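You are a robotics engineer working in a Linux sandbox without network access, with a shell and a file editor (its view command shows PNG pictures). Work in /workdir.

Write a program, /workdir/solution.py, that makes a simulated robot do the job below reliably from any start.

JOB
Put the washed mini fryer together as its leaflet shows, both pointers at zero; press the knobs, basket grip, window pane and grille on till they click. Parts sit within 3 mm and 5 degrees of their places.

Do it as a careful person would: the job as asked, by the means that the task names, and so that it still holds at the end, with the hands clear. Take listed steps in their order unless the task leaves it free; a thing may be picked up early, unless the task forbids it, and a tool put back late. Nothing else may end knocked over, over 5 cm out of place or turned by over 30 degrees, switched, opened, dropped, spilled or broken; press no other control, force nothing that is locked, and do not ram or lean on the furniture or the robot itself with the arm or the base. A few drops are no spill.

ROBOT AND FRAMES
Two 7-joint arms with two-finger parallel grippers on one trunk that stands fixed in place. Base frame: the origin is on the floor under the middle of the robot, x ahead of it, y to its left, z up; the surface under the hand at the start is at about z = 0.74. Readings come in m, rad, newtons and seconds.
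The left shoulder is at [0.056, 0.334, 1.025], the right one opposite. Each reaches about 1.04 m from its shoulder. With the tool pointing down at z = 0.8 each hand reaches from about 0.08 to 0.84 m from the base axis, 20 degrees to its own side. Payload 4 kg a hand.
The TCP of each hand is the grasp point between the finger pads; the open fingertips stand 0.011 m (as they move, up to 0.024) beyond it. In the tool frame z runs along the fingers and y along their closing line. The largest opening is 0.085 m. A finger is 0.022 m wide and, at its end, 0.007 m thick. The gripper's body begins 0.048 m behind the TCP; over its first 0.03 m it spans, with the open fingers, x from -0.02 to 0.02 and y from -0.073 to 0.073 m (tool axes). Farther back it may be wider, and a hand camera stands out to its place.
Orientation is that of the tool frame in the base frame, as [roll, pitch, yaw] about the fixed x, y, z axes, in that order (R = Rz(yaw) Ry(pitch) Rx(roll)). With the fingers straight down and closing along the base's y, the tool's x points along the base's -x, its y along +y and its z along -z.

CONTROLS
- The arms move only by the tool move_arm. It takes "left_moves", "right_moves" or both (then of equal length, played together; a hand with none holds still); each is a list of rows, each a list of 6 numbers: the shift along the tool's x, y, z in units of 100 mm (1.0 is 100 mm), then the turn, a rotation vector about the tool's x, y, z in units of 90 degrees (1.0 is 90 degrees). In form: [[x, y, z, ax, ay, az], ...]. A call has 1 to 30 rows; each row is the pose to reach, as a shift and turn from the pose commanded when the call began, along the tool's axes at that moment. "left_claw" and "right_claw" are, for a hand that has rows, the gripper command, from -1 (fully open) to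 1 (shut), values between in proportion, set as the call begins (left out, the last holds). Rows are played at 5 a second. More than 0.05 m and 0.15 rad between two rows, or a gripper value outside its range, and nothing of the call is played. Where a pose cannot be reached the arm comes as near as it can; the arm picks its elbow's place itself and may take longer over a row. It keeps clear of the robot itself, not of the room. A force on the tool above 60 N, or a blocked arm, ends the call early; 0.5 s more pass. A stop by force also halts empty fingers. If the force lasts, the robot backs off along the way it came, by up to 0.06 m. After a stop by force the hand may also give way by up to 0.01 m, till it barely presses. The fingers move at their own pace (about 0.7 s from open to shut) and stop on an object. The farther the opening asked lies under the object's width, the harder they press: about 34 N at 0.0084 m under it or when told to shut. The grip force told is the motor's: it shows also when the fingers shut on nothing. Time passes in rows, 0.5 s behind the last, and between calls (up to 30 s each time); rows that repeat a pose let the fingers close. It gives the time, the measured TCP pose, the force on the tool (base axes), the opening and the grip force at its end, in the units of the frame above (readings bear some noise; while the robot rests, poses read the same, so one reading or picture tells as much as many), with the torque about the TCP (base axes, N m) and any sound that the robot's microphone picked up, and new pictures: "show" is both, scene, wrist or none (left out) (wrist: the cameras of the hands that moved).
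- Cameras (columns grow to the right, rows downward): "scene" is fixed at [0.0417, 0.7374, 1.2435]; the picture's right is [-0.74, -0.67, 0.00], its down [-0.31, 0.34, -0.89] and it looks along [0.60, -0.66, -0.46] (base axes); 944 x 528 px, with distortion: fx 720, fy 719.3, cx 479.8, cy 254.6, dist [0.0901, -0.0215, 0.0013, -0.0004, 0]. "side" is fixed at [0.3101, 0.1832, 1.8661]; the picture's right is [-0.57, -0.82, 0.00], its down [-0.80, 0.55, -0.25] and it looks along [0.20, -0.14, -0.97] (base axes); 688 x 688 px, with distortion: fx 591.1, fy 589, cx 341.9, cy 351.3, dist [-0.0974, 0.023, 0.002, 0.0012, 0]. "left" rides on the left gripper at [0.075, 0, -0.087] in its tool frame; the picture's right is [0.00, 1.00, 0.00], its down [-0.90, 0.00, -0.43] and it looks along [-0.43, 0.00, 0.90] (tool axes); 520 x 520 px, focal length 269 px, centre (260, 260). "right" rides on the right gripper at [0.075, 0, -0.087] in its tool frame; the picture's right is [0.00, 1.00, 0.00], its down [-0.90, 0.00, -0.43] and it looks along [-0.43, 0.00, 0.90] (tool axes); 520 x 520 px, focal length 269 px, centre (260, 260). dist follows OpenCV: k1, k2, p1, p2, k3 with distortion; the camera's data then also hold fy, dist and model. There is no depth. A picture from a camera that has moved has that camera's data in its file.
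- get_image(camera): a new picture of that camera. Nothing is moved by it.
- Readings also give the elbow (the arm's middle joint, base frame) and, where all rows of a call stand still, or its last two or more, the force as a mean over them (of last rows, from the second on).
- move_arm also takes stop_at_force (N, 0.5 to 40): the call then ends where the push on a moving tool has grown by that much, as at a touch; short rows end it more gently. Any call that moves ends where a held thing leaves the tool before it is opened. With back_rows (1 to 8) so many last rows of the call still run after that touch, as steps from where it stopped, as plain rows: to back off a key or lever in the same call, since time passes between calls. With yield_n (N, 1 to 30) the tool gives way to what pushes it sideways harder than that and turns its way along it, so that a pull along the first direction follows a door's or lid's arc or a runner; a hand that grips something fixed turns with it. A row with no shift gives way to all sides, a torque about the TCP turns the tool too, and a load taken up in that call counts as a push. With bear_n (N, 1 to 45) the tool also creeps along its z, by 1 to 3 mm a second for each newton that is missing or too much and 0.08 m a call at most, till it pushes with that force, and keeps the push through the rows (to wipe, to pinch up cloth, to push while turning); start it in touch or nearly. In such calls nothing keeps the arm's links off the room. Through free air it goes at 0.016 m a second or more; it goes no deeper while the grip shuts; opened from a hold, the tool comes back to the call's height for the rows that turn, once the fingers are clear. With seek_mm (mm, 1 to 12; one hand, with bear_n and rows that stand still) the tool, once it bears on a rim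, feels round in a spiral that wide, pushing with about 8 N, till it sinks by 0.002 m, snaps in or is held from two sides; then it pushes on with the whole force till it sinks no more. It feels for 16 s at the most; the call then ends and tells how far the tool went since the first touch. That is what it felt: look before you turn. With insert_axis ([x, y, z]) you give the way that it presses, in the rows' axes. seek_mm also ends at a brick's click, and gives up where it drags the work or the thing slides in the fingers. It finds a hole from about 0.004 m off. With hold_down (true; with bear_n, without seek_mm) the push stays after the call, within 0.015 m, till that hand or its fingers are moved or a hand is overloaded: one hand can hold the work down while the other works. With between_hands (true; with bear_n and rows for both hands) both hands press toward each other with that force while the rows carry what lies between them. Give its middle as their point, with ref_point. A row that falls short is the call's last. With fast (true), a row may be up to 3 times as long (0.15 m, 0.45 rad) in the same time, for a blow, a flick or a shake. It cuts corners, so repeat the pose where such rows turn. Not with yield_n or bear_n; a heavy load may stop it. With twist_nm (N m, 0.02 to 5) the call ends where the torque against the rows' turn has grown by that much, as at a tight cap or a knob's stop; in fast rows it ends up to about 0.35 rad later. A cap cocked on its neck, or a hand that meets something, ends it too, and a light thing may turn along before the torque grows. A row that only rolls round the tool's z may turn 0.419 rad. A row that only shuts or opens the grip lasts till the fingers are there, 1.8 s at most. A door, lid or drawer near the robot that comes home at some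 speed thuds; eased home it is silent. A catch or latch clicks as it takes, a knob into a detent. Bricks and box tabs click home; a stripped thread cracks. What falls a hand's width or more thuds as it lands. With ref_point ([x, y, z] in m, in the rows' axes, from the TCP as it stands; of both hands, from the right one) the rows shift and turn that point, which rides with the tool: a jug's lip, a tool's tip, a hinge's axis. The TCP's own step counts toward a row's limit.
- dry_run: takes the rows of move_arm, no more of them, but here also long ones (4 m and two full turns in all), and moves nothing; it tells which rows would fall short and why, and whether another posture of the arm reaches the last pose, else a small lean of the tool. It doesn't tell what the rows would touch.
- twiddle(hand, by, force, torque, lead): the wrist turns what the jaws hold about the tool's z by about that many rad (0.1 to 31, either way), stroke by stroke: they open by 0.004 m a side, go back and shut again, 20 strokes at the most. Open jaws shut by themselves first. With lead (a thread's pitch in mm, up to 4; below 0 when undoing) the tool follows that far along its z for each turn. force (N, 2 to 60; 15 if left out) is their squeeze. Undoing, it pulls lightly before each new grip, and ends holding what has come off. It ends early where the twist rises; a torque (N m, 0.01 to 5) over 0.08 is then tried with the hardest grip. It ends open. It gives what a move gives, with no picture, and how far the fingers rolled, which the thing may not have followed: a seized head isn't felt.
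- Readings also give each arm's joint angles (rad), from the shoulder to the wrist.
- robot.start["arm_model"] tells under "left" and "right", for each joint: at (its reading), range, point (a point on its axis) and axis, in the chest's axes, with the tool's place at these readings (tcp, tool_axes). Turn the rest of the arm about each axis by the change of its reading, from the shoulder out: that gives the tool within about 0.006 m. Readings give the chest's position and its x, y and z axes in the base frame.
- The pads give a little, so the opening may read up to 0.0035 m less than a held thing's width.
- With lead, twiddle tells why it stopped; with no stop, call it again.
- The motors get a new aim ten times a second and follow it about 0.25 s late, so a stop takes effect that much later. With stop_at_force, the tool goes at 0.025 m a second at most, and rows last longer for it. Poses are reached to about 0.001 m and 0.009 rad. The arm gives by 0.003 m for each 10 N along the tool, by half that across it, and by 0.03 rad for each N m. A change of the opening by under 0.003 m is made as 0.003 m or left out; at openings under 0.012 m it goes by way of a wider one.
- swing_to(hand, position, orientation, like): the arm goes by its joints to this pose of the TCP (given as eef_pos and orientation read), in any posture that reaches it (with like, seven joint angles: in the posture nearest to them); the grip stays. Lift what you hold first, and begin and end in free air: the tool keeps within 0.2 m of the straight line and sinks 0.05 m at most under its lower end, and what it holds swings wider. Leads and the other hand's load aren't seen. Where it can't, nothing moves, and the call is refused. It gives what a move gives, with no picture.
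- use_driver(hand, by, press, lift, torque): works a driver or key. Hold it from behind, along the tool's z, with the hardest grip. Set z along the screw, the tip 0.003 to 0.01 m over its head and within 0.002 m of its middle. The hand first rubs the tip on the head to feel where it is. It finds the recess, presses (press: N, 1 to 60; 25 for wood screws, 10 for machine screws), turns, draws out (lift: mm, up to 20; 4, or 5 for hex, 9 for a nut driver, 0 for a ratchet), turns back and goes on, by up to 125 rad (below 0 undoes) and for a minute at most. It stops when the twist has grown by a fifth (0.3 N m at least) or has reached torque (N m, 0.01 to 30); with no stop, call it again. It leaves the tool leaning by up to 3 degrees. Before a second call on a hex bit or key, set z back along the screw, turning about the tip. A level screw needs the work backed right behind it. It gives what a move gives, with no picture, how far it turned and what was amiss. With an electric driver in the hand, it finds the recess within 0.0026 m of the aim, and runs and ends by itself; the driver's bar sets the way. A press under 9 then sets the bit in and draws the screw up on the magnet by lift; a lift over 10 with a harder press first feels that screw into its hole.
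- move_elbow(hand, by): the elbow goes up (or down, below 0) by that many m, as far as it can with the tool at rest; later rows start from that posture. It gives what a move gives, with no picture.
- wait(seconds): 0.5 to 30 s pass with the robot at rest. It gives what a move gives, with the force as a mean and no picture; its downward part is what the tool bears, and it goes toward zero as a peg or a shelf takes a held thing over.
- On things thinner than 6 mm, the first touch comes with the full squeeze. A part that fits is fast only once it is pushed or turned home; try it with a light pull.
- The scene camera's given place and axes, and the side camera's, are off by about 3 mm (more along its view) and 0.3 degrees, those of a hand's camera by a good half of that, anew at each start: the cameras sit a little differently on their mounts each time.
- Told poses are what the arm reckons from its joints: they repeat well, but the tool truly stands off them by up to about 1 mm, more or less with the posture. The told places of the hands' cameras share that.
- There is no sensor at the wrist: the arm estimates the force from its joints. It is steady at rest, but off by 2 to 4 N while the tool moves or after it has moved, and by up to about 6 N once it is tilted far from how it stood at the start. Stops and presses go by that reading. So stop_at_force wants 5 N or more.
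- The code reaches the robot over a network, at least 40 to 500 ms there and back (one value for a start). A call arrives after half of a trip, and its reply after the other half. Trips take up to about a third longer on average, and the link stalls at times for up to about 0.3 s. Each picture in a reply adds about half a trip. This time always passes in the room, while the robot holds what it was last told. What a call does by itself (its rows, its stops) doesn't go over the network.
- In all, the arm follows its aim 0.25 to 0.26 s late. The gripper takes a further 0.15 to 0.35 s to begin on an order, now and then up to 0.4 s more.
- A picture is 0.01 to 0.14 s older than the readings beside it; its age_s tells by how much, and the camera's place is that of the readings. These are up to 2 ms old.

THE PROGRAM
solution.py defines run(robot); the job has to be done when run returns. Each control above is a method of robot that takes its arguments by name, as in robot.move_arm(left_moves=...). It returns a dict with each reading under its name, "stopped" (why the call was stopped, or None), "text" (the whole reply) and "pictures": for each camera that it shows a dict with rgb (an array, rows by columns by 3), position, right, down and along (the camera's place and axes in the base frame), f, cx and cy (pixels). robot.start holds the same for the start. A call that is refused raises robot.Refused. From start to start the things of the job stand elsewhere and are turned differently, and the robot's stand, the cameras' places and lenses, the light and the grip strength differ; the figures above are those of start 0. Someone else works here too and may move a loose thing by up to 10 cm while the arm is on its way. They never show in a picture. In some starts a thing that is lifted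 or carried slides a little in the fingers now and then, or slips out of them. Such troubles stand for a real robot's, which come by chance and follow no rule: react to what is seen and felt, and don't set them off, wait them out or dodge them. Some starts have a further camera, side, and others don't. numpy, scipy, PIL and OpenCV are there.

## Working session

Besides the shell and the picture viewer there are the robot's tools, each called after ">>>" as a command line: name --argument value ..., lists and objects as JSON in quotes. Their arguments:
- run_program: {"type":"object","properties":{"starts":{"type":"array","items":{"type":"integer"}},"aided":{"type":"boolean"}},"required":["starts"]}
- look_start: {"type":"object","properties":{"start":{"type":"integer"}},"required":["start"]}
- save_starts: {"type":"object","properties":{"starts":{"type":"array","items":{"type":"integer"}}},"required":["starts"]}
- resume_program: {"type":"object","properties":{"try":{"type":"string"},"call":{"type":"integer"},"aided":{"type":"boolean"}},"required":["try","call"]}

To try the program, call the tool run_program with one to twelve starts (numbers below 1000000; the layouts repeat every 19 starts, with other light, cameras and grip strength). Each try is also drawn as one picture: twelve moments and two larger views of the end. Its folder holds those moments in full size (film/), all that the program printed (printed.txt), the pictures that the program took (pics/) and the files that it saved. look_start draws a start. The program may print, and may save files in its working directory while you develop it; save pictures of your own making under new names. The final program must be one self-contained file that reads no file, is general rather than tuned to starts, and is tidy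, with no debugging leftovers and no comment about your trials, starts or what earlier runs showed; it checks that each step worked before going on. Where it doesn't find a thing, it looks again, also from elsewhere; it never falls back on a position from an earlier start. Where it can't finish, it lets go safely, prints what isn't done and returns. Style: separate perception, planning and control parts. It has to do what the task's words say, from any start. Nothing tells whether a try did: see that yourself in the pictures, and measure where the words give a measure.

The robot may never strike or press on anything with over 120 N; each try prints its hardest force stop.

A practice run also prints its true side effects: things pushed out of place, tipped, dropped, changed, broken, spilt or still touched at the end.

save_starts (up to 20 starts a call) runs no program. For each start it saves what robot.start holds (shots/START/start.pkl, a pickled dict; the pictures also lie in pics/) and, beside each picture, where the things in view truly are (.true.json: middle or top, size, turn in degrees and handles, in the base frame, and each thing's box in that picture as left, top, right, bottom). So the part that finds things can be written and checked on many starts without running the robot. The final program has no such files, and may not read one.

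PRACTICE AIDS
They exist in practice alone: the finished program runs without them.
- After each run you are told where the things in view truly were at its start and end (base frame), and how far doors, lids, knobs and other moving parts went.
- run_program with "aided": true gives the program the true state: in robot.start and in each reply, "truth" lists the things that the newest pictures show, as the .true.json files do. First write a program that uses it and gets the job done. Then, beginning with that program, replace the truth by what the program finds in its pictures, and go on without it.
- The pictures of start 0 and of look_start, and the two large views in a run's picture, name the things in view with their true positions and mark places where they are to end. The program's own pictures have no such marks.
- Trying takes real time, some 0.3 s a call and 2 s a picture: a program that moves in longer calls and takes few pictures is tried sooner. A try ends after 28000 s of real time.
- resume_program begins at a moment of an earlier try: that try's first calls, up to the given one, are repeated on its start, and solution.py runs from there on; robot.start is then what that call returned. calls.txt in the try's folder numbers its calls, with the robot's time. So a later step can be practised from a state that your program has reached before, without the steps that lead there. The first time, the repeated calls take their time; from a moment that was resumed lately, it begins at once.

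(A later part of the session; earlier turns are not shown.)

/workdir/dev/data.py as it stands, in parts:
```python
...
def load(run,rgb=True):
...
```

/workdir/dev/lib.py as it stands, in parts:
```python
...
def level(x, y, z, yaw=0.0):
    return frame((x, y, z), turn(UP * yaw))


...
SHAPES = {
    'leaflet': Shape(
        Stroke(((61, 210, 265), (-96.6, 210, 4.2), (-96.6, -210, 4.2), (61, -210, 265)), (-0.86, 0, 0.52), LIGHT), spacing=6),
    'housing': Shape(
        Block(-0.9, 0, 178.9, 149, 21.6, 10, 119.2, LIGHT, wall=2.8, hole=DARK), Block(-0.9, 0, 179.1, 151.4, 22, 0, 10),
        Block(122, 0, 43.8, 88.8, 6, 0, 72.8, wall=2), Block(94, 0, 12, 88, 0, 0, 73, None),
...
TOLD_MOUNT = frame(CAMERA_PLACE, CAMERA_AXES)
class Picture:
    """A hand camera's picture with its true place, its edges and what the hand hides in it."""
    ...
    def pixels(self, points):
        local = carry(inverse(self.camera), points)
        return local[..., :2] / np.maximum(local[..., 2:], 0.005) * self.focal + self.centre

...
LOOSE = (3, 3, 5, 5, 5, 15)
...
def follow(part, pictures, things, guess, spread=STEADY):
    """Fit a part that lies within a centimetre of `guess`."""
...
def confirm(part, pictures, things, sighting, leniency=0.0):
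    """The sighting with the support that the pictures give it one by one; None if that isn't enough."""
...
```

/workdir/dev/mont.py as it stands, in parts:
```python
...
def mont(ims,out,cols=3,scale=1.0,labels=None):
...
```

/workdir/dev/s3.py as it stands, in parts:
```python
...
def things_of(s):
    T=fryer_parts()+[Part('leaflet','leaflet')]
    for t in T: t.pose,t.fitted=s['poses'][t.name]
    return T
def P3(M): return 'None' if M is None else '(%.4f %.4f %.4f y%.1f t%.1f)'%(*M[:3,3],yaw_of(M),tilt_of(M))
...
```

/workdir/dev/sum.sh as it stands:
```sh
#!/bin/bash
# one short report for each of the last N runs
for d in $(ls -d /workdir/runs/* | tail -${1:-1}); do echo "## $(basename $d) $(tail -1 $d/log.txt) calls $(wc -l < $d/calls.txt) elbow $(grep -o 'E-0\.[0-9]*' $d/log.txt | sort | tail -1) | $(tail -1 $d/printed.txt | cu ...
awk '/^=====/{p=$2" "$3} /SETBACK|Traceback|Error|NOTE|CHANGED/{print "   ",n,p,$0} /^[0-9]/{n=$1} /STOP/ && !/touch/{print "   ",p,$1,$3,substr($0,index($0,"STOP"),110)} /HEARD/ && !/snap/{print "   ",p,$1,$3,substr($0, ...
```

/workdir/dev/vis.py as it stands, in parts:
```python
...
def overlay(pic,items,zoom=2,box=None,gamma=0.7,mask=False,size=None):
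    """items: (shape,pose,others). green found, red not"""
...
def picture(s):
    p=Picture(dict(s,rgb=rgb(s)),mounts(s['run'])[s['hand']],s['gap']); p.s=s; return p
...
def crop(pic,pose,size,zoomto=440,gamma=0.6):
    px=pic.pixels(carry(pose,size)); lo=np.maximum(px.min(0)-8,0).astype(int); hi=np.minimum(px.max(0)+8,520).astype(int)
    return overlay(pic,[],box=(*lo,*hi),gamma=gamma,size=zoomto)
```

```bash
cd /workdir; bash dev/sum.sh 9 16; cat dev/vis.py dev/s3.py dev/sub.py dev/mont.py dev/data.py | cut -c1-260
```

```text
## 020_start48 END cpu 1354 wall 5401 calls 389 elbow E-0.45 | Not done: fitting the heating unit, fitting the temperature knob, fitting the ti
 NOTE drops ['basket grip', 'cover', 'grease filter pad', 'grille', 'heating unit', 'timer knob', 'window pane']
 53 oil pan SETBACK the oil pan is not in the fingers
 75 oil pan NOTE found oil pan (0.5523 0.1755 0.7402 y173.1 t0.0)
 106 heating unit NOTE DROP heating unit frac 0.77 tilt 0 (0.6299 -0.0936 0.8880 y0.1 t0.5)
 109 heating unit SETBACK the heating unit is not in the fingers
 166 heating unit NOTE found heating unit (0.3971 0.3171 0.8637 y10.6 t164.8)
 166 heating unit NOTE righting None482
 187 heating unit NOTE found heating unit (0.6783 0.3889 0.8773 y4.9 t108.1)
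 187 heating unit NOTE righting None660
 197 heating unit MEASURE heating unit (0.7052 0.2905 0.8709 y7.4 t106.2) CHANGED
 199 heating unit NOTE righting None664
 208 heating unit MEASURE heating unit (0.6996 0.2089 0.8729 y3.6 t106.1) CHANGED
 236 heating unit NOTE found heating unit (0.5855 0.0667 0.8751 y97.7 t168.7)
 236 heating unit NOTE righting (('left',), '(0.3916 0.1308 0.7864 y-30.0 t56.0)')771
 239 heating unit SETBACK the heating unit has moved
 318 heating unit NOTE found heating unit (0.4701 0.1781 0.8736 y7.5 t179.3)
## 020_start49 END cpu 2277 wall 6983 calls 542 elbow E-0.45 | Not done: fitting the basket grip, fitting the cover, fitting the window pane, f
 NOTE drops ['basket grip', 'oil pan']
 48 oil pan NOTE DROP oil pan frac 0.53 tilt 0 (0.5789 0.0510 0.8876 y4.9 t0.6)
 51 oil pan SETBACK the oil pan is not in the fingers
 73 oil pan NOTE found oil pan (0.5552 0.2025 0.7393 y10.0 t0.0)
 103 heating unit NOTE found heating unit (0.5270 -0.2291 0.7402 y6.5 t0.2)
 117 heating unit GAUGE 0.89 d[ 0.8 -0.9 -6.4] a0.4 NOTE slid
 132 temperature knob GAUGE 0.92 d[0.7 0. 0.2] a2.1 NOTE slid
 191 basket grip NOTE DROP basket grip frac 0.43 tilt 36 (0.5302 0.1251 0.8184 y70.3 t36.2)
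 basket grip 192 convey<insert<bring HEARD thud
 194 basket grip SETBACK the basket grip is not in the fingers
 212 basket grip NOTE found basket grip (0.5568 0.1313 0.7531 y100.5 t99.3)
 212 basket grip NOTE righting (('left',), '(0.5426 0.1445 0.7550 y136.1 t35.0)')293
 214 basket grip SETBACK the basket grip has moved
 231 basket grip NOTE found basket grip (0.5570 0.1309 0.7516 y100.8 t99.1)
 231 basket grip NOTE righting (('left',), '(0.5426 0.1445 0.7543 y137.3 t35.0)')508
 233 basket grip SETBACK the basket grip has moved
## 020_start50 186 PIC r look_at<look_twice<guesses_anywhere true ([0.6, 0.25, 0.753], 198.0, 92) ([0.718, -0.077, 0.917], 1.0, 0) calls  elbow E-0.47 | the timer knob is not to be seen; trying again
 NOTE drops ['basket', 'charcoal filter pad', 'grease filter pad', 'grille', 'timer knob', 'window pane']
 91 timer knob NOTE DROP timer knob frac 0.75 tilt 44 (0.7335 0.0475 0.9816 y-7.2 t43.5)
 timer knob 92 convey<insert<bring HEARD thud
 94 timer knob SETBACK the timer knob is not in the fingers
 138 timer knob NOTE found timer knob None
 138 timer knob SETBACK the timer knob is not to be seen
## 020_start51 END cpu 4115 wall 11686 calls 1139 elbow E-0.47 | Not done: fitting the heating unit, fitting the temperature knob, fitting the ti
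 NOTE drops ['basket grip', 'charcoal filter pad', 'heating unit', 'temperature knob', 'timer knob']
 heating unit 53 convey<insert<bring STOP 5 (right hand): the held thing left the tool 
 54 heating unit NOTE DROP heating unit frac 0.43 tilt 0 (0.6032 -0.2295 0.8521 y-2.5 t0.4)
 57 heating unit SETBACK the heating unit is not in the fingers
 119 heating unit NOTE found heating unit (0.5689 0.2285 0.8206 y86.9 t151.4)
 119 heating unit NOTE righting None516
 196 heating unit NOTE found heating unit (0.5875 0.2278 0.8949 y87.5 t172.4)
 196 heating unit NOTE righting None814
 255 heating unit NOTE found heating unit (0.5933 0.2148 0.8795 y87.3 t166.9)
 255 heating unit NOTE righting None1120
 335 heating unit NOTE found heating unit (0.5690 0.2288 0.8193 y86.8 t151.4)
 335 heating unit NOTE righting None1266
 410 heating unit NOTE found heating unit (0.5727 0.2277 0.8214 y86.6 t151.4)
 410 heating unit NOTE righting None1567
 486 heating unit NOTE found heating unit (0.5687 0.2305 0.8190 y87.1 t151.3)
 486 heating unit NOTE righting None1772
## 020_start52 END cpu 651 wall 3237 calls 246 elbow E-0.47 | Not done: fitting the temperature knob, fitting the timer knob, fitting the bask
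 NOTE drops ['basket grip', 'charcoal filter pad', 'grease filter pad', 'grille', 'oil pan', 'temperature knob', 'window pane']
 34 oil pan NOTE DROP oil pan frac 0.50 tilt 0 (0.5728 0.0919 0.8884 y0.3 t1.3)
 37 oil pan SETBACK the oil pan is not in the fingers
 58 oil pan NOTE found oil pan (0.5133 0.1387 0.7406 y1.3 t0.1)
 88 heating unit NOTE found heating unit (0.6230 -0.2586 0.7396 y-9.1 t0.3)
 113 temperature knob NOTE DROP temperature knob frac 0.78 tilt 57 (0.7247 -0.0548 0.9642 y6.6 t56.9)
 temperature knob 114 convey<insert<bring HEARD thud
 116 temperature knob SETBACK the temperature knob is not in the fingers
 161 temperature knob NOTE found temperature knob None
 161 temperature knob SETBACK the temperature knob is not to be seen
 203 temperature knob NOTE found temperature knob None
 203 temperature knob SETBACK the temperature knob is not to be seen
 243 temperature knob NOTE found temperature knob None
 243 temperature knob SETBACK the temperature knob is not to be seen
## 020_start53 END cpu 423 wall 3177 calls 417 elbow E-0.47 | The fryer is put together.
 NOTE drops ['basket grip', 'charcoal filter pad', 'timer knob']
 85 timer knob SETBACK the timer knob has moved
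 98 timer knob NOTE found timer knob (0.6711 0.0559 0.7403 y4.3 t0.0)
 117 timer knob NOTE DROP timer knob frac 0.83 tilt 49 (0.6808 -0.0172 0.9507 y-1.4 t48.4)
 120 timer knob SETBACK the timer knob is not in the fingers
 174 timer knob NOTE found timer knob (0.7045 -0.0378 0.9102 y-56.9 t0.0)
 183 timer knob GAUGE 0.93 d[ 0.2 0.1 -2.9] a0.4 NOTE slid
 220 basket grip NOTE DROP basket grip frac 0.59 tilt 60 (0.4861 0.0991 0.8556 y6.3 t60.0)
 223 basket grip SETBACK the basket grip is not in the fingers
 236 basket grip NOTE found basket grip (0.5493 0.0668 0.7402 y-2.3 t0.0)
 236 basket grip NOTE righting None298
 349 charcoal filter NOTE DROP charcoal filter pad frac 0.74 tilt 37 (0.6573 0.0809 0.9340 y-5.7 t37.0)
 charcoal filter 350 convey<insert<bring HEARD thud
 352 charcoal filter SETBACK the charcoal filter pad is not in the fingers
 364 charcoal filter NOTE found charcoal filter pad (0.6583 0.0990 0.7404 y-5.0 t0.0)
 364 charcoal filter NOTE righting (('left',), '(0.5400 0.1400 0.7400 y0.0 t0.0)')412
## 020_start54 END cpu 1106 wall 6233 calls 840 elbow E-0.49 | The fryer is put together.
 NOTE drops ['basket grip', 'grease filter pad', 'grille', 'oil pan', 'temperature knob']
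 34 oil pan NOTE DROP oil pan frac 0.48 tilt 0 (0.5936 0.0627 0.8884 y0.1 t1.1)
 37 oil pan SETBACK the oil pan is not in the fingers
 58 oil pan NOTE found oil pan (0.5799 0.1248 0.7397 y-0.4 t0.1)
 58 oil pan NOTE righting (('left',), '(0.5400 0.1400 0.7400 y-0.0 t0.0)')90
 122 temperature knob NOTE DROP temperature knob frac 0.50 tilt 0 (0.7168 0.0123 0.9370 y1.8 t0.3)
 125 temperature knob SETBACK the temperature knob is not in the fingers
 137 temperature knob NOTE found temperature knob (0.7175 0.0005 0.9079 y3.6 t0.0)
 basket 184 convey<insert<bring STOP 6 (left hand): the held thing left the tool 
 185 basket SETBACK the basket is not in the fingers
 198 basket NOTE found basket (0.5002 0.2312 0.7397 y6.2 t0.0)
 224 basket grip NOTE DROP basket grip frac 0.72 tilt 48 (0.5055 0.0941 0.8994 y5.2 t47.9)
 basket grip 225 convey<insert<bring HEARD thud
 227 basket grip SETBACK the basket grip is not in the fingers
 240 basket grip NOTE found basket grip (0.5882 0.0569 0.7396 y15.6 t0.1)
 240 basket grip NOTE righting None166
## 020_start55 END cpu 1098 wall 4546 calls 269 elbow E-0.41 | Not done: fitting the heating unit, fitting the temperature knob, fitting the ti
 NOTE drops ['basket', 'basket grip', 'charcoal filter pad', 'cover', 'grille', 'heating unit', 'window pane']
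 53 heating unit NOTE DROP heating unit frac 0.31 tilt 0 (0.6371 -0.1964 0.8818 y0.1 t0.3)
 56 heating unit SETBACK the heating unit is not in the fingers
 122 heating unit NOTE found heating unit (0.4146 0.3233 0.8859 y6.2 t173.7)
 122 heating unit NOTE righting None546
 122 heating unit SETBACK there is no way to the heating unit
 137 heating unit NOTE found heating unit (0.3674 0.3006 0.8240 y5.1 t149.4)
 137 heating unit NOTE righting None582
 210 heating unit NOTE found heating unit None
 210 heating unit SETBACK the heating unit is not to be seen
 266 heating unit NOTE found heating unit None
 266 heating unit SETBACK the heating unit is not to be seen
## 020_start57 END cpu 236 wall 1034 calls 94 elbow E-0.40 | 
 NOTE drops ['charcoal filter pad', 'grease filter pad', 'temperature knob', 'timer knob', 'window pane']
 23 grille NOTE plan ('right', (np.float64(135.0), array([ 25.98076211, -15. ])), array([-0.09396926, -0.03420201, 0. ]))
 30 grille NOTE dragged (0.8885 -0.3747 0.7400 y18.9 t0.0) (0.7993 -0.4071 0.7400 y18.0 t0.0)
 32 window pane NOTE plan None
 32 window pane SETBACK there is no way to the window pane
 38 charcoal filter NOTE plan ('left', (np.float64(180.0), array([10., 0.])), array([-1.0000000e-01, 1.2246468e-17, 0.0000000e+00]))
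 44 charcoal filter NOTE dragged (0.8097 0.3347 0.7524 y162.3 t0.0) (0.7128 0.3354 0.7522 y162.8 t0.0)
 46 basket grip NOTE plan None
 46 basket grip SETBACK there is no way to the basket grip
 92 timer knob NOTE found timer knob None
 92 timer knob SETBACK the timer knob is not to be seen
import sys; sys.path.insert(0,'/workdir/dev')
from data import *; from mont import mont
import time
def build(files=('00_geometry','10_parts','15_shapes','16_models','20_perception','22_finding')):
    src=''.join(open(f'/workdir/src/{f}.py').read() for f in files if os.path.exists(f'/workdir/src/{f}.py'))
    open('/workdir/dev/_v%d.py'%os.getpid(),'w').write(src); fn='/workdir/dev/_v%d.py'%os.getpid()
    import linecache; linecache.getlines(fn); c=linecache.cache[fn]; linecache.cache[fn]=(c[0],None,c[2],c[3]); os.remove(fn)
    exec(compile(src,fn,'exec'),globals())
build()
def overlay(pic,items,zoom=2,box=None,gamma=0.7,mask=False,size=None):
    """items: (shape,pose,others). green found, red not"""
    P=[]
    for shape,pose,others in items:
        pts,tan,tones,w,_=edges_in_view(shape,pose,pic,others)
        if len(pts)==0: continue
        px,n=pic.outward(carry(pose,pts),tan@pose[:3,:3].T); o,c=pic.nearest_edges(px,n,tones,1.5); P.append((px,n,o,c))
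    if box is None:
        a=np.vstack([p[0] for p in P]) if P else np.array([[0,0],[520,520]]); lo=np.maximum(a.min(0)-14,0).astype(int); hi=np.minimum(a.max(0)+14,520).astype(int); box=(*lo,*hi)
    x0,y0,x1,y1=box
    if size: zoom=min(size/(x1-x0),size/(y1-y0))
    im=(255*(pic.rgb/255)**gamma).astype(np.uint8)
    if mask: im[pic.masked>0,2]=160
    im=cv2.resize(im[y0:y1,x0:x1],None,fx=zoom,fy=zoom,interpolation=cv2.INTER_CUBIC)
    for px,n,o,c in P:
        for p,oo,cc in zip(px,o,c):
            q=((p-(x0,y0)+0.5)*zoom-0.5)*16
            cv2.circle(im,(int(q[0]),int(q[1])),16,(0,255,0) if cc/(1+oo**4)>0.5 else (255,0,0),-1,cv2.LINE_AA,4)
    return im

def fit_params(make,P,free,groups,iters=4,psig=1.0,reach=2.0,verbose=True,first=(4,3,2,2,1.5,1.5)):
    """groups: dicts pics, pose, prior, spread, others, [pivot]. P dict of params"""
    P=dict(P); P0=dict(P)
    for it in range(iters):
        sh=make(P); D=[]
        for k in free:
            for e in (0.01,-0.01,0.001,-0.001):
                s2=make({**P,k:P[k]+e})
                if len(s2.points)==len(sh.points) and abs(s2.points-sh.points).max()<abs(e)*MM*6: break
            else: print('no deriv',k); s2=sh
            D.append((s2.points-sh.points)/e)
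        D=np.array(D); n=len(free); H=np.eye(n)/psig**2*len(groups)**.5; g=np.array([P0[k]-P[k] for k in free])/psig**2*len(groups)**.5; sup=[]
        index={tuple(p):i for i,p in enumerate(np.hstack([sh.points,abs(sh.tangents)]))}
        for G in groups:
            piv=G.get('pivot',G['prior'])
            s=refine(sh,G['pics'],G['pose'],G['prior'],G['spread'],G.get('others',()),first if it==0 else (2,1.5,1.5),piv); G['pose']=pose=s.pose; G['support']=s.support; G['seen']=s.seen; sup.append(s.support)
            st=1/(np.array(G['spread'],float)*np.repeat((MM,np.pi/180),3))**2
            moved=inverse(piv)@pose@inverse(G['prior'])@piv; drift=np.concatenate([moved[:3,3],Rotation.from_matrix(moved[:3,:3]).as_rotvec()]); G['drift']=drift*np.repeat((1e3,180/np.pi),3)
            A=np.zeros((6+n,6+n)); b=np.zeros(6+n); A[:6,:6]=np.diag(st); b[:6]=-st*drift
            for pic in G['pics']:
                pts,tan,tones,w,_=edges_in_view(sh,pose,pic,G.get('others',()))
                if len(pts)<4: continue
                ids=[index[tuple(p)] for p in np.hstack([pts,abs(tan)])]
                placed=carry(pose,pts); px,nr=pic.outward(placed,tan@pose[:3,:3].T); o,c=pic.nearest_edges(px,nr,tones,reach)
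                local=carry(inverse(pic.camera),placed); sl=np.column_stack([nr,-np.sum(nr*local[:,:2],1)/local[:,2]]); sw=(sl*pic.focal/local[:,2:])@pic.camera[:3,:3].T
                sp=sw@piv[:3,:3]; rows=np.hstack([sp,np.cross(carry(inverse(piv),placed)-drift[:3],sp),np.einsum('ij,kij->ik',sw@pose[:3,:3],D[:,ids])])
                t=w*c/(1+(o/(0.5*reach))**2); A+=rows.T@(rows*t[:,None]); b+=rows.T@(o*t)
            K=A[6:,:6]@np.linalg.inv(A[:6,:6]); H+=A[6:,6:]-K@A[:6,6:]; g+=b[6:]-K@b[:6]
        d=np.linalg.solve(H,g)*1.3
        for k,x in zip(free,d): P[k]+=x
        if verbose and it in (0,iters-1): print(it,'support %.3f min %.2f'%(np.mean(sup),np.min(sup)),'maxstep %.2f'%abs(d).max())
    print({k:round(float(P[k]),2) for k in P})
    dr=np.array([G['drift'] for G in groups]); print('drift mean',dr.mean(0).round(2),'sd',dr.std(0).round(2))
    return P

TRUE={'housing':'mini fryer housing','pan':'enamel oil pan','heater':'heating unit','knob':'pointer knob','basket':'small mesh basket','grip':'basket grip','cover':'mini fryer cover','pane':'window pane','pale pad':'grease filter pad','dark pad':'charcoal filt
KINDOF={v:k for k,v in TRUE.items()}
def true_pose(t):
    z=t['centre'][2]-t['size'][2]/2
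    if abs(z-TABLE)<0.0016: z=TABLE
    P=level(*t['centre'][:2],z,t['yaw']+90)
    return P@frame((-0.0095,0,0)) if t['name']=='mini fryer housing' else P
_M={}
def mounts(run):
    fn=f'/workdir/dev/mounts/{run}.pkl'; os.makedirs('/workdir/dev/mounts',exist_ok=True)
    if os.path.exists(f'/workdir/runs/{run}/mounts.pkl'): fn=f'/workdir/runs/{run}/mounts.pkl'
    if run not in _M:
        if os.path.exists(fn): _M[run]=pickle.load(open(fn,'rb'))
        else:
            S=load(run); _M[run]={h:np.mean([m for m in [calibrate_mount(dict(s,rgb=rgb(s))) for s in [s for s in S if s['hand']==h and s['gap']>0.0843][:3]] if m is not None],0) for h in HANDS}
            for m in _M[run].values(): m[:3,:3]=Rotation.from_matrix(m[:3,:3]).as_matrix()
            pickle.dump(_M[run],open(fn,'wb'))
    return _M[run]
def picture(s):
    p=Picture(dict(s,rgb=rgb(s)),mounts(s['run'])[s['hand']],s['gap']); p.s=s; return p
def truths(s,kind): return [true_pose(t) for t in s['truth'] if t['name']==TRUE[kind] and t['tilt']<8]
RUNS=[os.path.basename(d) for d in sorted(glob.glob('/workdir/runs/01[24]*'))]
NAME={p.kind_name:p.name for p in fryer_parts()}
def crop(pic,pose,size,zoomto=440,gamma=0.6):
    px=pic.pixels(carry(pose,size)); lo=np.maximum(px.min(0)-8,0).astype(int); hi=np.minimum(px.max(0)+8,520).astype(int)
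    return overlay(pic,[],box=(*lo,*hi),gamma=gamma,size=zoomto)
from vis import *
def things_of(s):
    T=fryer_parts()+[Part('leaflet','leaflet')]
    for t in T: t.pose,t.fitted=s['poses'][t.name]
    return T
def P3(M): return 'None' if M is None else '(%.4f %.4f %.4f y%.1f t%.1f)'%(*M[:3,3],yaw_of(M),tilt_of(M))
if __name__=='__main__':
  for run,ns,name,guess in (('016_start42',(173,175),'window pane',None),('019_start20',(48,50),'grille',level(.38,.079,.74)),('016_start47',(48,50),'oil pan',None)):
    S=[s for s in load(run) if s['n'] in ns]; pics=[picture(s) for s in S]; T=things_of(S[0]); p=[t for t in T if t.name==name][0]
    if guess is not None: p.pose=guess
    t=time.time(); area=around(p.middle,0.025)
    for rests in ([p.kind.resting()], rests_of(p.kind,15)):
        r=search(p,pics,T,area,rests,[0.0],0.3); print(name,len(rests),'%.1fs'%(time.time()-t),[(round(x.support,2),P3(x.pose)) for x in r[:3]])
    mont([overlay(q,[(SHAPES[p.kind_name],r[0].pose,occluders(p,T))],size=500) for q in pics],f'/workdir/v/{p.kind_name}.png',2)
  mont([cv2.imread(f'/workdir/v/{k}.png')[:,:,::-1] for k in('pane','grille','pan')],'/workdir/v/m.png',1,0.9)
def sub(f,*pairs):
    f='/workdir/src/'+f; s=open(f).read()
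    for a,b in pairs:
        assert s.count(a)>=1,(f,a); s=s.replace(a,b)
    open(f,'w').write(s)
def cut(f,a,b,new):
    f='/workdir/src/'+f; s=open(f).read(); i=s.index(a); j=s.index(b,i) if b else len(s)
    open(f,'w').write(s[:i]+new+s[j:])
import sys,pickle,numpy as np,cv2
def mont(ims,out,cols=3,scale=1.0,labels=None):
    ims=[cv2.resize(i,None,fx=scale,fy=scale,interpolation=cv2.INTER_CUBIC if scale>1 else cv2.INTER_AREA) for i in ims]
    h=max(i.shape[0] for i in ims); w=max(i.shape[1] for i in ims)
    rows=(len(ims)+cols-1)//cols
    M=np.zeros((rows*h,cols*w,3),np.uint8)
    for k,i in enumerate(ims):
        i=np.ascontiguousarray(i)
        if labels: cv2.putText(i,str(labels[k]),(4,16),0,0.55,(0,255,0),2)
        M[(k//cols)*h:(k//cols)*h+i.shape[0],(k%cols)*w:(k%cols)*w+i.shape[1]]=i
    cv2.imwrite(out,M[:,:,::-1])
if __name__=='__main__':
    S=pickle.load(open(sys.argv[1],'rb'))
    idx=eval(sys.argv[2]); cols=int(sys.argv[3]); sc=float(sys.argv[4]); rows=int(sys.argv[5]) if len(sys.argv)>5 else 520
    g=float(sys.argv[6]) if len(sys.argv)>6 else 1.0
    mont([(255*(S[i]['rgb'][:rows]/255.)**g).astype(np.uint8) for i in idx],'/workdir/v/m.png',cols,sc,[f"{i} {S[i]['tag']}" for i in idx])
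import pickle,glob,cv2,numpy as np,os
def load(run,rgb=True):
    d=run if '/' in run else f'/workdir/runs/{run}'
    S=pickle.load(open(d+'/shots.pkl','rb'))
    F=[f for f in sorted(glob.glob(d+'/pics/*.png'),key=lambda f:int(os.path.basename(f).split('_')[0])) if not os.path.basename(f).startswith('000')]
    if 'rgb' not in S[0]:
        F=F[len(F)-len(S):] if len(F)>len(S) else F
        for s,f in zip(S,F):
            assert s['hand'] in os.path.basename(f),(f,s['hand']); s['file']=f; s['run']=os.path.basename(d)
    return S
def rgb(s):
    return s['rgb'] if 'rgb' in s else cv2.imread(s['file'])[:,:,::-1].copy()dev/sum.sh: line 3: /workdir/runs/020_start50/calls.txt: No such file or directory
```

```bash
cd /workdir; grep -n "PIC" runs/020_start49/log.txt | sed -n '/^[0-9]*:19[5-9] /,+12p' | cut -c1-150; sed -n '/^212 /,/^214 /p' runs/020_start49/log.txt | cut -c1-220; ls runs/020_start50 runs/020_start50/pics | head -20; grep -h "left the tool" runs/01[2-9]*/log.txt runs/020*/log.txt | cut -c1-200 | head -30
```

```text
315:199 PIC r look_at<inspect_alone<locate_fryer true ([0.548, 0.129, 0.752], 10.0, 90)
319:202 PIC l look_at<look_twice<guesses_nearby true ([0.548, 0.129, 0.752], 10.0, 90)
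321:204 PIC l look_at<look_twice<guesses_nearby true ([0.548, 0.129, 0.752], 10.0, 90)
326:206 PIC l look_at<look_twice<find true ([0.548, 0.129, 0.752], 10.0, 90)
328:208 PIC l look_at<look_twice<find true ([0.548, 0.129, 0.752], 10.0, 90)
335:210 PIC l look_at<look_twice<find true ([0.548, 0.129, 0.752], 10.0, 90)
337:212 PIC l look_at<look_twice<find true ([0.548, 0.129, 0.752], 10.0, 90)
345:214 PIC l take<bring<fit true ([0.548, 0.129, 0.752], 10.0, 90)
351:218 PIC r look_at<inspect_alone<locate_fryer true ([0.548, 0.129, 0.752], 10.0, 90)
355:221 PIC l look_at<look_twice<guesses_nearby true ([0.548, 0.129, 0.752], 10.0, 90)
357:223 PIC l look_at<look_twice<guesses_nearby true ([0.548, 0.129, 0.752], 10.0, 90)
362:225 PIC l look_at<look_twice<find true ([0.548, 0.129, 0.752], 10.0, 90)
364:227 PIC l look_at<look_twice<find true ([0.548, 0.129, 0.752], 10.0, 90)
212 PIC l look_at<look_twice<find true ([0.548, 0.129, 0.752], 10.0, 90)
  SEARCH basket grip r1 h1 cpu283 
  SEARCH basket grip r184 h1 cpu292 0.86(0.5568 0.1313 0.7531 y100.5 t99.3) 0.81(0.5377 0.1263 0.7542 y99.1 t108.6) 0.77(0.5572 0.1334 0.7624 y101.9 t95.9)
  NOTE found basket grip (0.5568 0.1313 0.7531 y100.5 t99.3)
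  SEATED False [ 113.4  180.5 -117.4] a133.1
  NOTE righting (('left',), '(0.5426 0.1445 0.7550 y136.1 t35.0)') cpu293
  TAKE ('left',) spin 99 lean [ 13. -18.] w 17 (0.5568 0.1313 0.7531 y100.5 t99.3) -> (0.5426 0.1445 0.7550 y136.1 t35.0)
213 518 travel<take<bring  l [0.5284, 0.1729, 0.8254] n19 F[0.3, -0.9, 0.2] g35.1/0 E0.42/0.13  
214 PIC l take<bring<fit true ([0.548, 0.129, 0.752], 10.0, 90)
runs/020_start50:
log.txt
pics
printed.txt
solution.py

runs/020_start50/pics:
000_left.json
000_left.png
000_right.json
000_right.png
000_scene.json
000_scene.png
000_side.json
000_side.png
006_left.json
006_left.png
008_right.json
008_right.png
011_left.json
89 184 convey<insert<bring  l [0.72, 0.0975, 0.9163] n12 F[-0.1, 1.3, -0.3] g0.0/23 STOP  5 (left hand): the held thing left the tool; the commanded pose is now the measured one 
31 69 convey<insert<bring  l [0.562, 0.1439, 0.9879] n13 F[-0.4, 1.4, 1.7] g0.0/28 r [0.5779, 0.0004, 0.9926] n13 F[-0.3, 1.7, -1.3] g10.8/34 STOP  7 (left hand): the held thing left the tool; the com
117 215 lower<insert<bring {'stop_at_force': 7} l [0.4828, -0.0494, 0.9067] n22 F[-0.3, 0.5, 2.3] g0.0/25 STOP  21 (left hand): the held thing left the tool; the commanded pose is now the measured one
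220 398 convey<insert<bring  l [0.6443, -0.0489, 0.9312] n16 F[0.5, -0.2, -0.6] g26.8/0 STOP  16 (left hand): the held thing left the tool; the commanded pose is now the measured one 
110 189 convey<insert<bring  l [0.468, 0.1735, 0.952] n21 F[-0.6, -0.6, -1.1] g0.0/25 STOP  10 (left hand): the held thing left the tool; the commanded pose is now the measured one 
100 233 convey<insert<bring  l [0.7403, 0.0807, 0.9303] n12 F[-0.9, 0.1, 0.4] g0.0/27 E0.22/0.02 STOP  6 (left hand): the held thing left the tool HEARD thud
161 366 convey<insert<bring  r [0.6118, -0.1914, 0.9552] n20 F[0.5, 0.1, -0.6] g13.7/2 E-0.32/0.06 STOP  12 (right hand): the held thing left the tool HEARD thud
100 234 convey<insert<bring  l [0.6998, 0.1051, 0.9198] n13 F[1.1, -1.2, -1.2] g0.0/34 E0.19/0.02 STOP  6 (left hand): the held thing left the tool 
153 341 convey<insert<bring  l [0.4339, 0.2065, 0.9184] n20 F[1.7, 0.8, 0.1] g0.0/27 E0.24/0.05 STOP  7 (left hand): the held thing left the tool 
32 92 convey<insert<bring  l [0.5135, 0.2234, 0.9758] n14 F[2.4, -0.2, 1.4] g0.0/28 E0.30/0.02 r [0.4968, 0.0778, 0.9748] n14 F[0.3, 1.6, -3.7] g10.8/34 E-0.14/0.02 STOP  5 (left hand): the held thing
53 142 convey<insert<bring  r [0.6839, -0.2426, 0.9754] n8 F[-1.6, -0.9, 1.7] g0.0/22 E-0.39/0.03 STOP  5 (right hand): the held thing left the tool 
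184 466 convey<insert<bring  l [0.4447, 0.1858, 0.9166] n19 F[0.1, -1.3, 1.1] g0.0/29 E0.24/0.04 STOP  6 (left hand): the held thing left the tool 
294 751 convey<insert<bring  r [0.549, -0.2242, 0.9262] n20 F[0.3, 0.8, -0.3] g0.0/2 E-0.29/0.01 STOP  11 (right hand): the held thing left the tool HEARD thud
```

```bash
cd /workdir/dev; cat > u1.py <<'E'
from s3 import *
S=load('020_start49'); ims=[]
C=np.array([(x,y,z) for x in(-.06,.06) for y in(-.06,.06) for z in(-.01,.01)])
for s in S:
    if s['n'] in (206,208,210,212,214,233):
        ims.append(crop(picture(s),level(.548,.129,.752),C,400))
print([t for t in S[-1]['truth'] if 'grip' in t['name']])
mont(ims,'/workdir/v/m.png',3)
E
python u1.py; ls ../runs/020_start50/pics | tail -5; cat ../runs/020_start50/pics/$(ls ../runs/020_start50/pics | grep json | tail -1) | head -c 600; grep "PIC" ../runs/020_start50/log.txt | sed -n '/^9[5-9]/,+22p' | cut -c1-140
```

```text
[{'name': 'basket grip', 'centre': [0.548, 0.129, 0.752], 'size': [0.023, 0.104, 0.018], 'yaw': -80.0, 'tilt': 90, 'foot_top_z': [0.74, 0.763]}]
216_right.png
218_right.json
218_right.png
220_right.json
220_right.png
{"position": [0.446, -0.025, 1.1375], "right": [0.704, -0.7102, -0.0011], "down": [-0.6412, -0.6362, 0.429], "along": [-0.3053, -0.3013, -0.9033], "f": 268.8, "cx": 260.0, "cy": 260.0, "age_s": 0.014}97 PIC r look_at<inspect_alone<locate_fryer true ([0.6, 0.25, 0.753], 198.0, 92) ([0.718, -0.077, 0.917], 1.0, 0)
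100 PIC l look_at<look_twice<guesses_nearby true ([0.6, 0.25, 0.753], 198.0, 92) ([0.718, -0.077, 0.917], 1.0, 0)
102 PIC l look_at<look_twice<guesses_nearby true ([0.6, 0.25, 0.753], 198.0, 92) ([0.718, -0.077, 0.917], 1.0, 0)
105 PIC r look_at<look_twice<find true ([0.6, 0.25, 0.753], 198.0, 92) ([0.718, -0.077, 0.917], 1.0, 0)
107 PIC r look_at<look_twice<find true ([0.6, 0.25, 0.753], 198.0, 92) ([0.718, -0.077, 0.917], 1.0, 0)
110 PIC l look_at<look_twice<guesses_anywhere true ([0.6, 0.25, 0.753], 198.0, 92) ([0.718, -0.077, 0.917], 1.0, 0)
112 PIC l look_at<look_twice<guesses_anywhere true ([0.6, 0.25, 0.753], 198.0, 92) ([0.718, -0.077, 0.917], 1.0, 0)
114 PIC l look_at<look_twice<guesses_anywhere true ([0.6, 0.25, 0.753], 198.0, 92) ([0.718, -0.077, 0.917], 1.0, 0)
116 PIC l look_at<look_twice<guesses_anywhere true ([0.6, 0.25, 0.753], 198.0, 92) ([0.718, -0.077, 0.917], 1.0, 0)
119 PIC r look_at<look_twice<guesses_anywhere true ([0.6, 0.25, 0.753], 198.0, 92) ([0.718, -0.077, 0.917], 1.0, 0)
121 PIC r look_at<look_twice<guesses_anywhere true ([0.6, 0.25, 0.753], 198.0, 92) ([0.718, -0.077, 0.917], 1.0, 0)
123 PIC r look_at<look_twice<guesses_anywhere true ([0.6, 0.25, 0.753], 198.0, 92) ([0.718, -0.077, 0.917], 1.0, 0)
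125 PIC r look_at<look_twice<guesses_anywhere true ([0.6, 0.25, 0.753], 198.0, 92) ([0.718, -0.077, 0.917], 1.0, 0)
127 PIC r look_at<look_twice<guesses_anywhere true ([0.6, 0.25, 0.753], 198.0, 92) ([0.718, -0.077, 0.917], 1.0, 0)
129 PIC r look_at<look_twice<guesses_anywhere true ([0.6, 0.25, 0.753], 198.0, 92) ([0.718, -0.077, 0.917], 1.0, 0)
131 PIC r look_at<look_twice<guesses_anywhere true ([0.6, 0.25, 0.753], 198.0, 92) ([0.718, -0.077, 0.917], 1.0, 0)
133 PIC r look_at<look_twice<guesses_anywhere true ([0.6, 0.25, 0.753], 198.0, 92) ([0.718, -0.077, 0.917], 1.0, 0)
136 PIC l look_at<look_twice<find true ([0.6, 0.25, 0.753], 198.0, 92) ([0.718, -0.077, 0.917], 1.0, 0)
138 PIC l look_at<look_twice<find true ([0.6, 0.25, 0.753], 198.0, 92) ([0.718, -0.077, 0.917], 1.0, 0)
142 PIC r look_at<inspect_alone<locate_fryer true ([0.6, 0.25, 0.753], 198.0, 92) ([0.718, -0.077, 0.917], 1.0, 0)
145 PIC l look_at<look_twice<guesses_nearby true ([0.6, 0.25, 0.753], 198.0, 92) ([0.718, -0.077, 0.917], 1.0, 0)
147 PIC l look_at<look_twice<guesses_nearby true ([0.6, 0.25, 0.753], 198.0, 92) ([0.718, -0.077, 0.917], 1.0, 0)
149 PIC l look_at<look_twice<find true ([0.6, 0.25, 0.753], 198.0, 92) ([0.718, -0.077, 0.917], 1.0, 0)
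```

View /workdir/v/m.png

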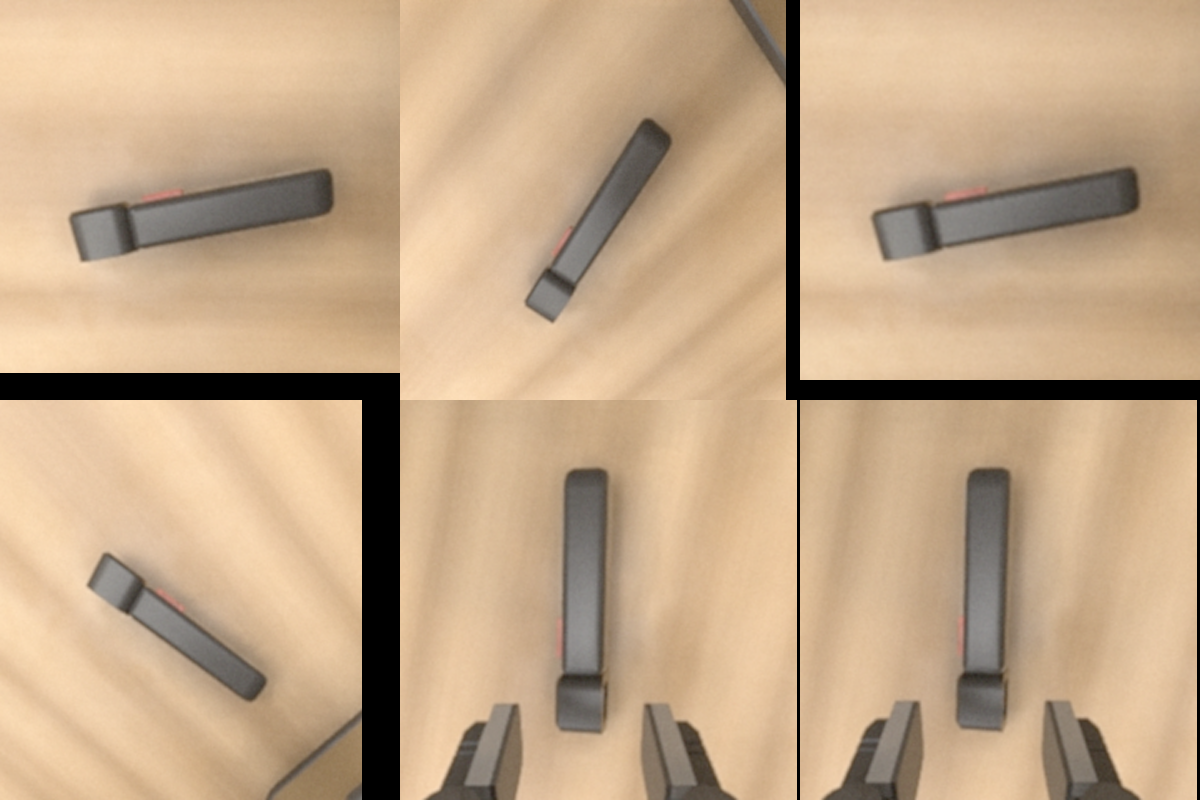

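```bash
cd /workdir/dev; cat > u1.py <<'E'
from s3 import *
S=load('020_start49'); ims=[]
for s in S:
    if s['n'] in (210,212,214):
        T=things_of(s); p=[t for t in T if t.name=='basket grip'][0]; pic=picture(s)
        if s['n']==210: P=things_of([q for q in S if q['n']==214][0]); pose=[t for t in P if t.name=='basket grip'][0].pose
        r=follow(p,[pic],T,pose); c=confirm(p,[pic],T,r,0.9); l=follow(p,[pic],T,pose,LOOSE); print(P3(r.pose),r.support,r.seen,c and c.support,P3(l.pose),l.support)
        ims.append(overlay(pic,[(SHAPES['grip'],r.pose,[])],size=400))
mont(ims,'/workdir/v/m.png',3)
E
python u1.py
```

```text
(0.5568 0.1313 0.7532 y100.5 t99.3) 0.8614898852330465 1.0 0.861425811941827 (0.5569 0.1312 0.7535 y100.5 t99.0) 0.8609435134124237
(0.5570 0.1307 0.7531 y100.5 t99.3) 0.8525441920580724 1.0 0.8527336603452011 (0.5570 0.1307 0.7529 y100.5 t99.6) 0.8550666369058149
(0.5571 0.1314 0.7532 y99.5 t99.3) 0.5231366725726462 1.0 0.5291538793006673 (0.5575 0.1319 0.7520 y99.4 t91.4) 0.5259150118842539
```

View /workdir/v/m.png

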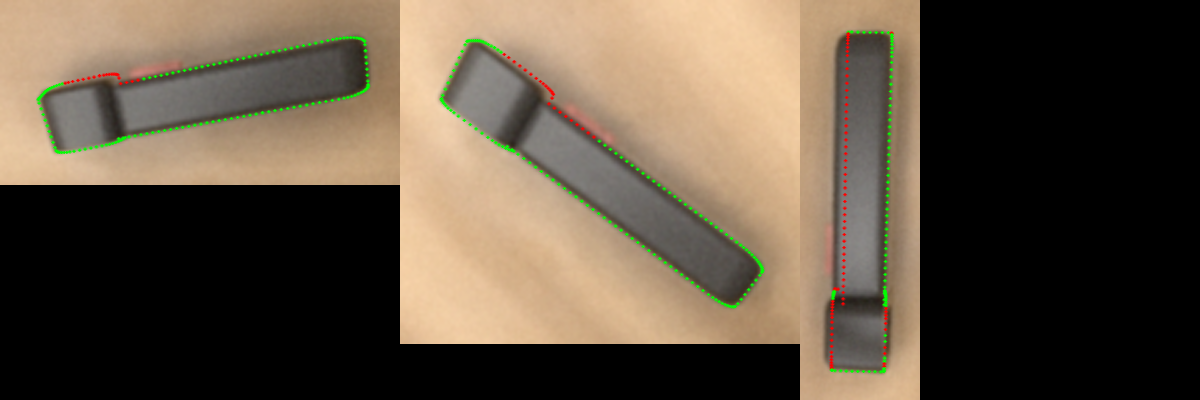

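```bash
cd /workdir/dev; cat > u2.py <<'E'
from s3 import *
C=np.array([(x,y,z) for x in(-.11,.11) for y in(-.11,.11) for z in(-.06,.06)])
ims=[];lab=[]
for run in ('020_start48','020_start51','020_start55'):
    S=load(run); c=[]; seen=set()
    for s in S:
        t=[t for t in s['truth'] if t['name']=='heating unit']
        if t and t[0]['tilt']>8:
            t=t[0]; pic=Picture(dict(s,rgb=np.zeros((520,520,3))),TOLD_MOUNT,None); px=pic.pixels(np.array(t['centre'])); d=np.linalg.norm(pic.eye-t['centre'])
            if 90<px[0]<430 and 80<px[1]<350:
                key=tuple(np.round(pic.eye/0.05))
                if key not in seen: seen.add(key); c.append((d,s,t))
    c.sort(key=lambda x:x[0]); print(run,c[0][2],[(s['n'],round(d,2)) for d,s,t in c], {str(t['centre'])+str(t['tilt']) for d,s,t in c})
    for d,s,t in c[:4]: ims.append(crop(picture(s),level(*t['centre']),C,380)); lab.append(run[-2:]+' %d'%s['n'])
mont(ims,'/workdir/v/m.png',4,labels=lab)
E
python u2.py
```

```text
020_start48 {'name': 'heating unit', 'centre': [0.839, -0.064, 0.836], 'size': [0.112, 0.215, 0.137], 'yaw': -87.0, 'tilt': 157, 'foot_top_z': [0.731, 0.941]} [(305, np.float64(0.32)), (129, np.float64(0.33)), (125, np.float64(0.37)), (127, np.float64(0.39))] {'[0.839, -0.064, 0.836]157'}
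020_start51 {'name': 'heating unit', 'centre': [0.615, -0.146, 0.805], 'size': [0.112, 0.215, 0.137], 'yaw': -79.0, 'tilt': 79, 'foot_top_z': [0.722, 0.888]} [(81, np.float64(0.33)), (95, np.float64(0.34)), (59, np.float64(0.35)), (61, np.float64(0.35)), (243, np.float64(0.36)), (97, np.float64(0.36)), (63, np.float64(0.37)), (276, np.float64(0.38)), (290, np.float64(0.38)), (69, np.float64(0.38)), (285, np.float64(0.38)), (278, np.float64(0.39)), (99, np.float64(0.39)), (153, np.float64(0.41)), (281, np.float64(0.41)), (441, np.float64(0.41)), (222, np.float64(0.41)), (142, np.float64(0.42)), (136, np.float64(0.42)), (155, np.float64(0.42)), (212, np.float64(0.42)), (592, np.float64(0.43)), (150, np.float64(0.43)), (146, np.float64(0.44)), (273, np.float64(0.45)), (666, np.float64(0.45)), (943, np.float64(0.45)), (77, np.float64(0.47)), (79, np.float64(0.49)), (134, np.float64(0.49)), (269, np.float64(0.5)), (335, np.float64(0.5)), (850, np.float64(0.53))] {'[0.615, -0.146, 0.805]79'}
020_start55 {'name': 'heating unit', 'centre': [0.738, -0.415, 0.757], 'size': [0.112, 0.215, 0.137], 'yaw': -177.0, 'tilt': 146, 'foot_top_z': [0.64, 0.874]} [(72, np.float64(0.37)), (98, np.float64(0.37)), (74, np.float64(0.39)), (100, np.float64(0.4)), (80, np.float64(0.42)), (68, np.float64(0.43)), (104, np.float64(0.43)), (82, np.float64(0.44)), (64, np.float64(0.44)), (76, np.float64(0.44)), (66, np.float64(0.46)), (62, np.float64(0.5)), (169, np.float64(0.73))] {'[0.738, -0.415, 0.757]146'}
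```

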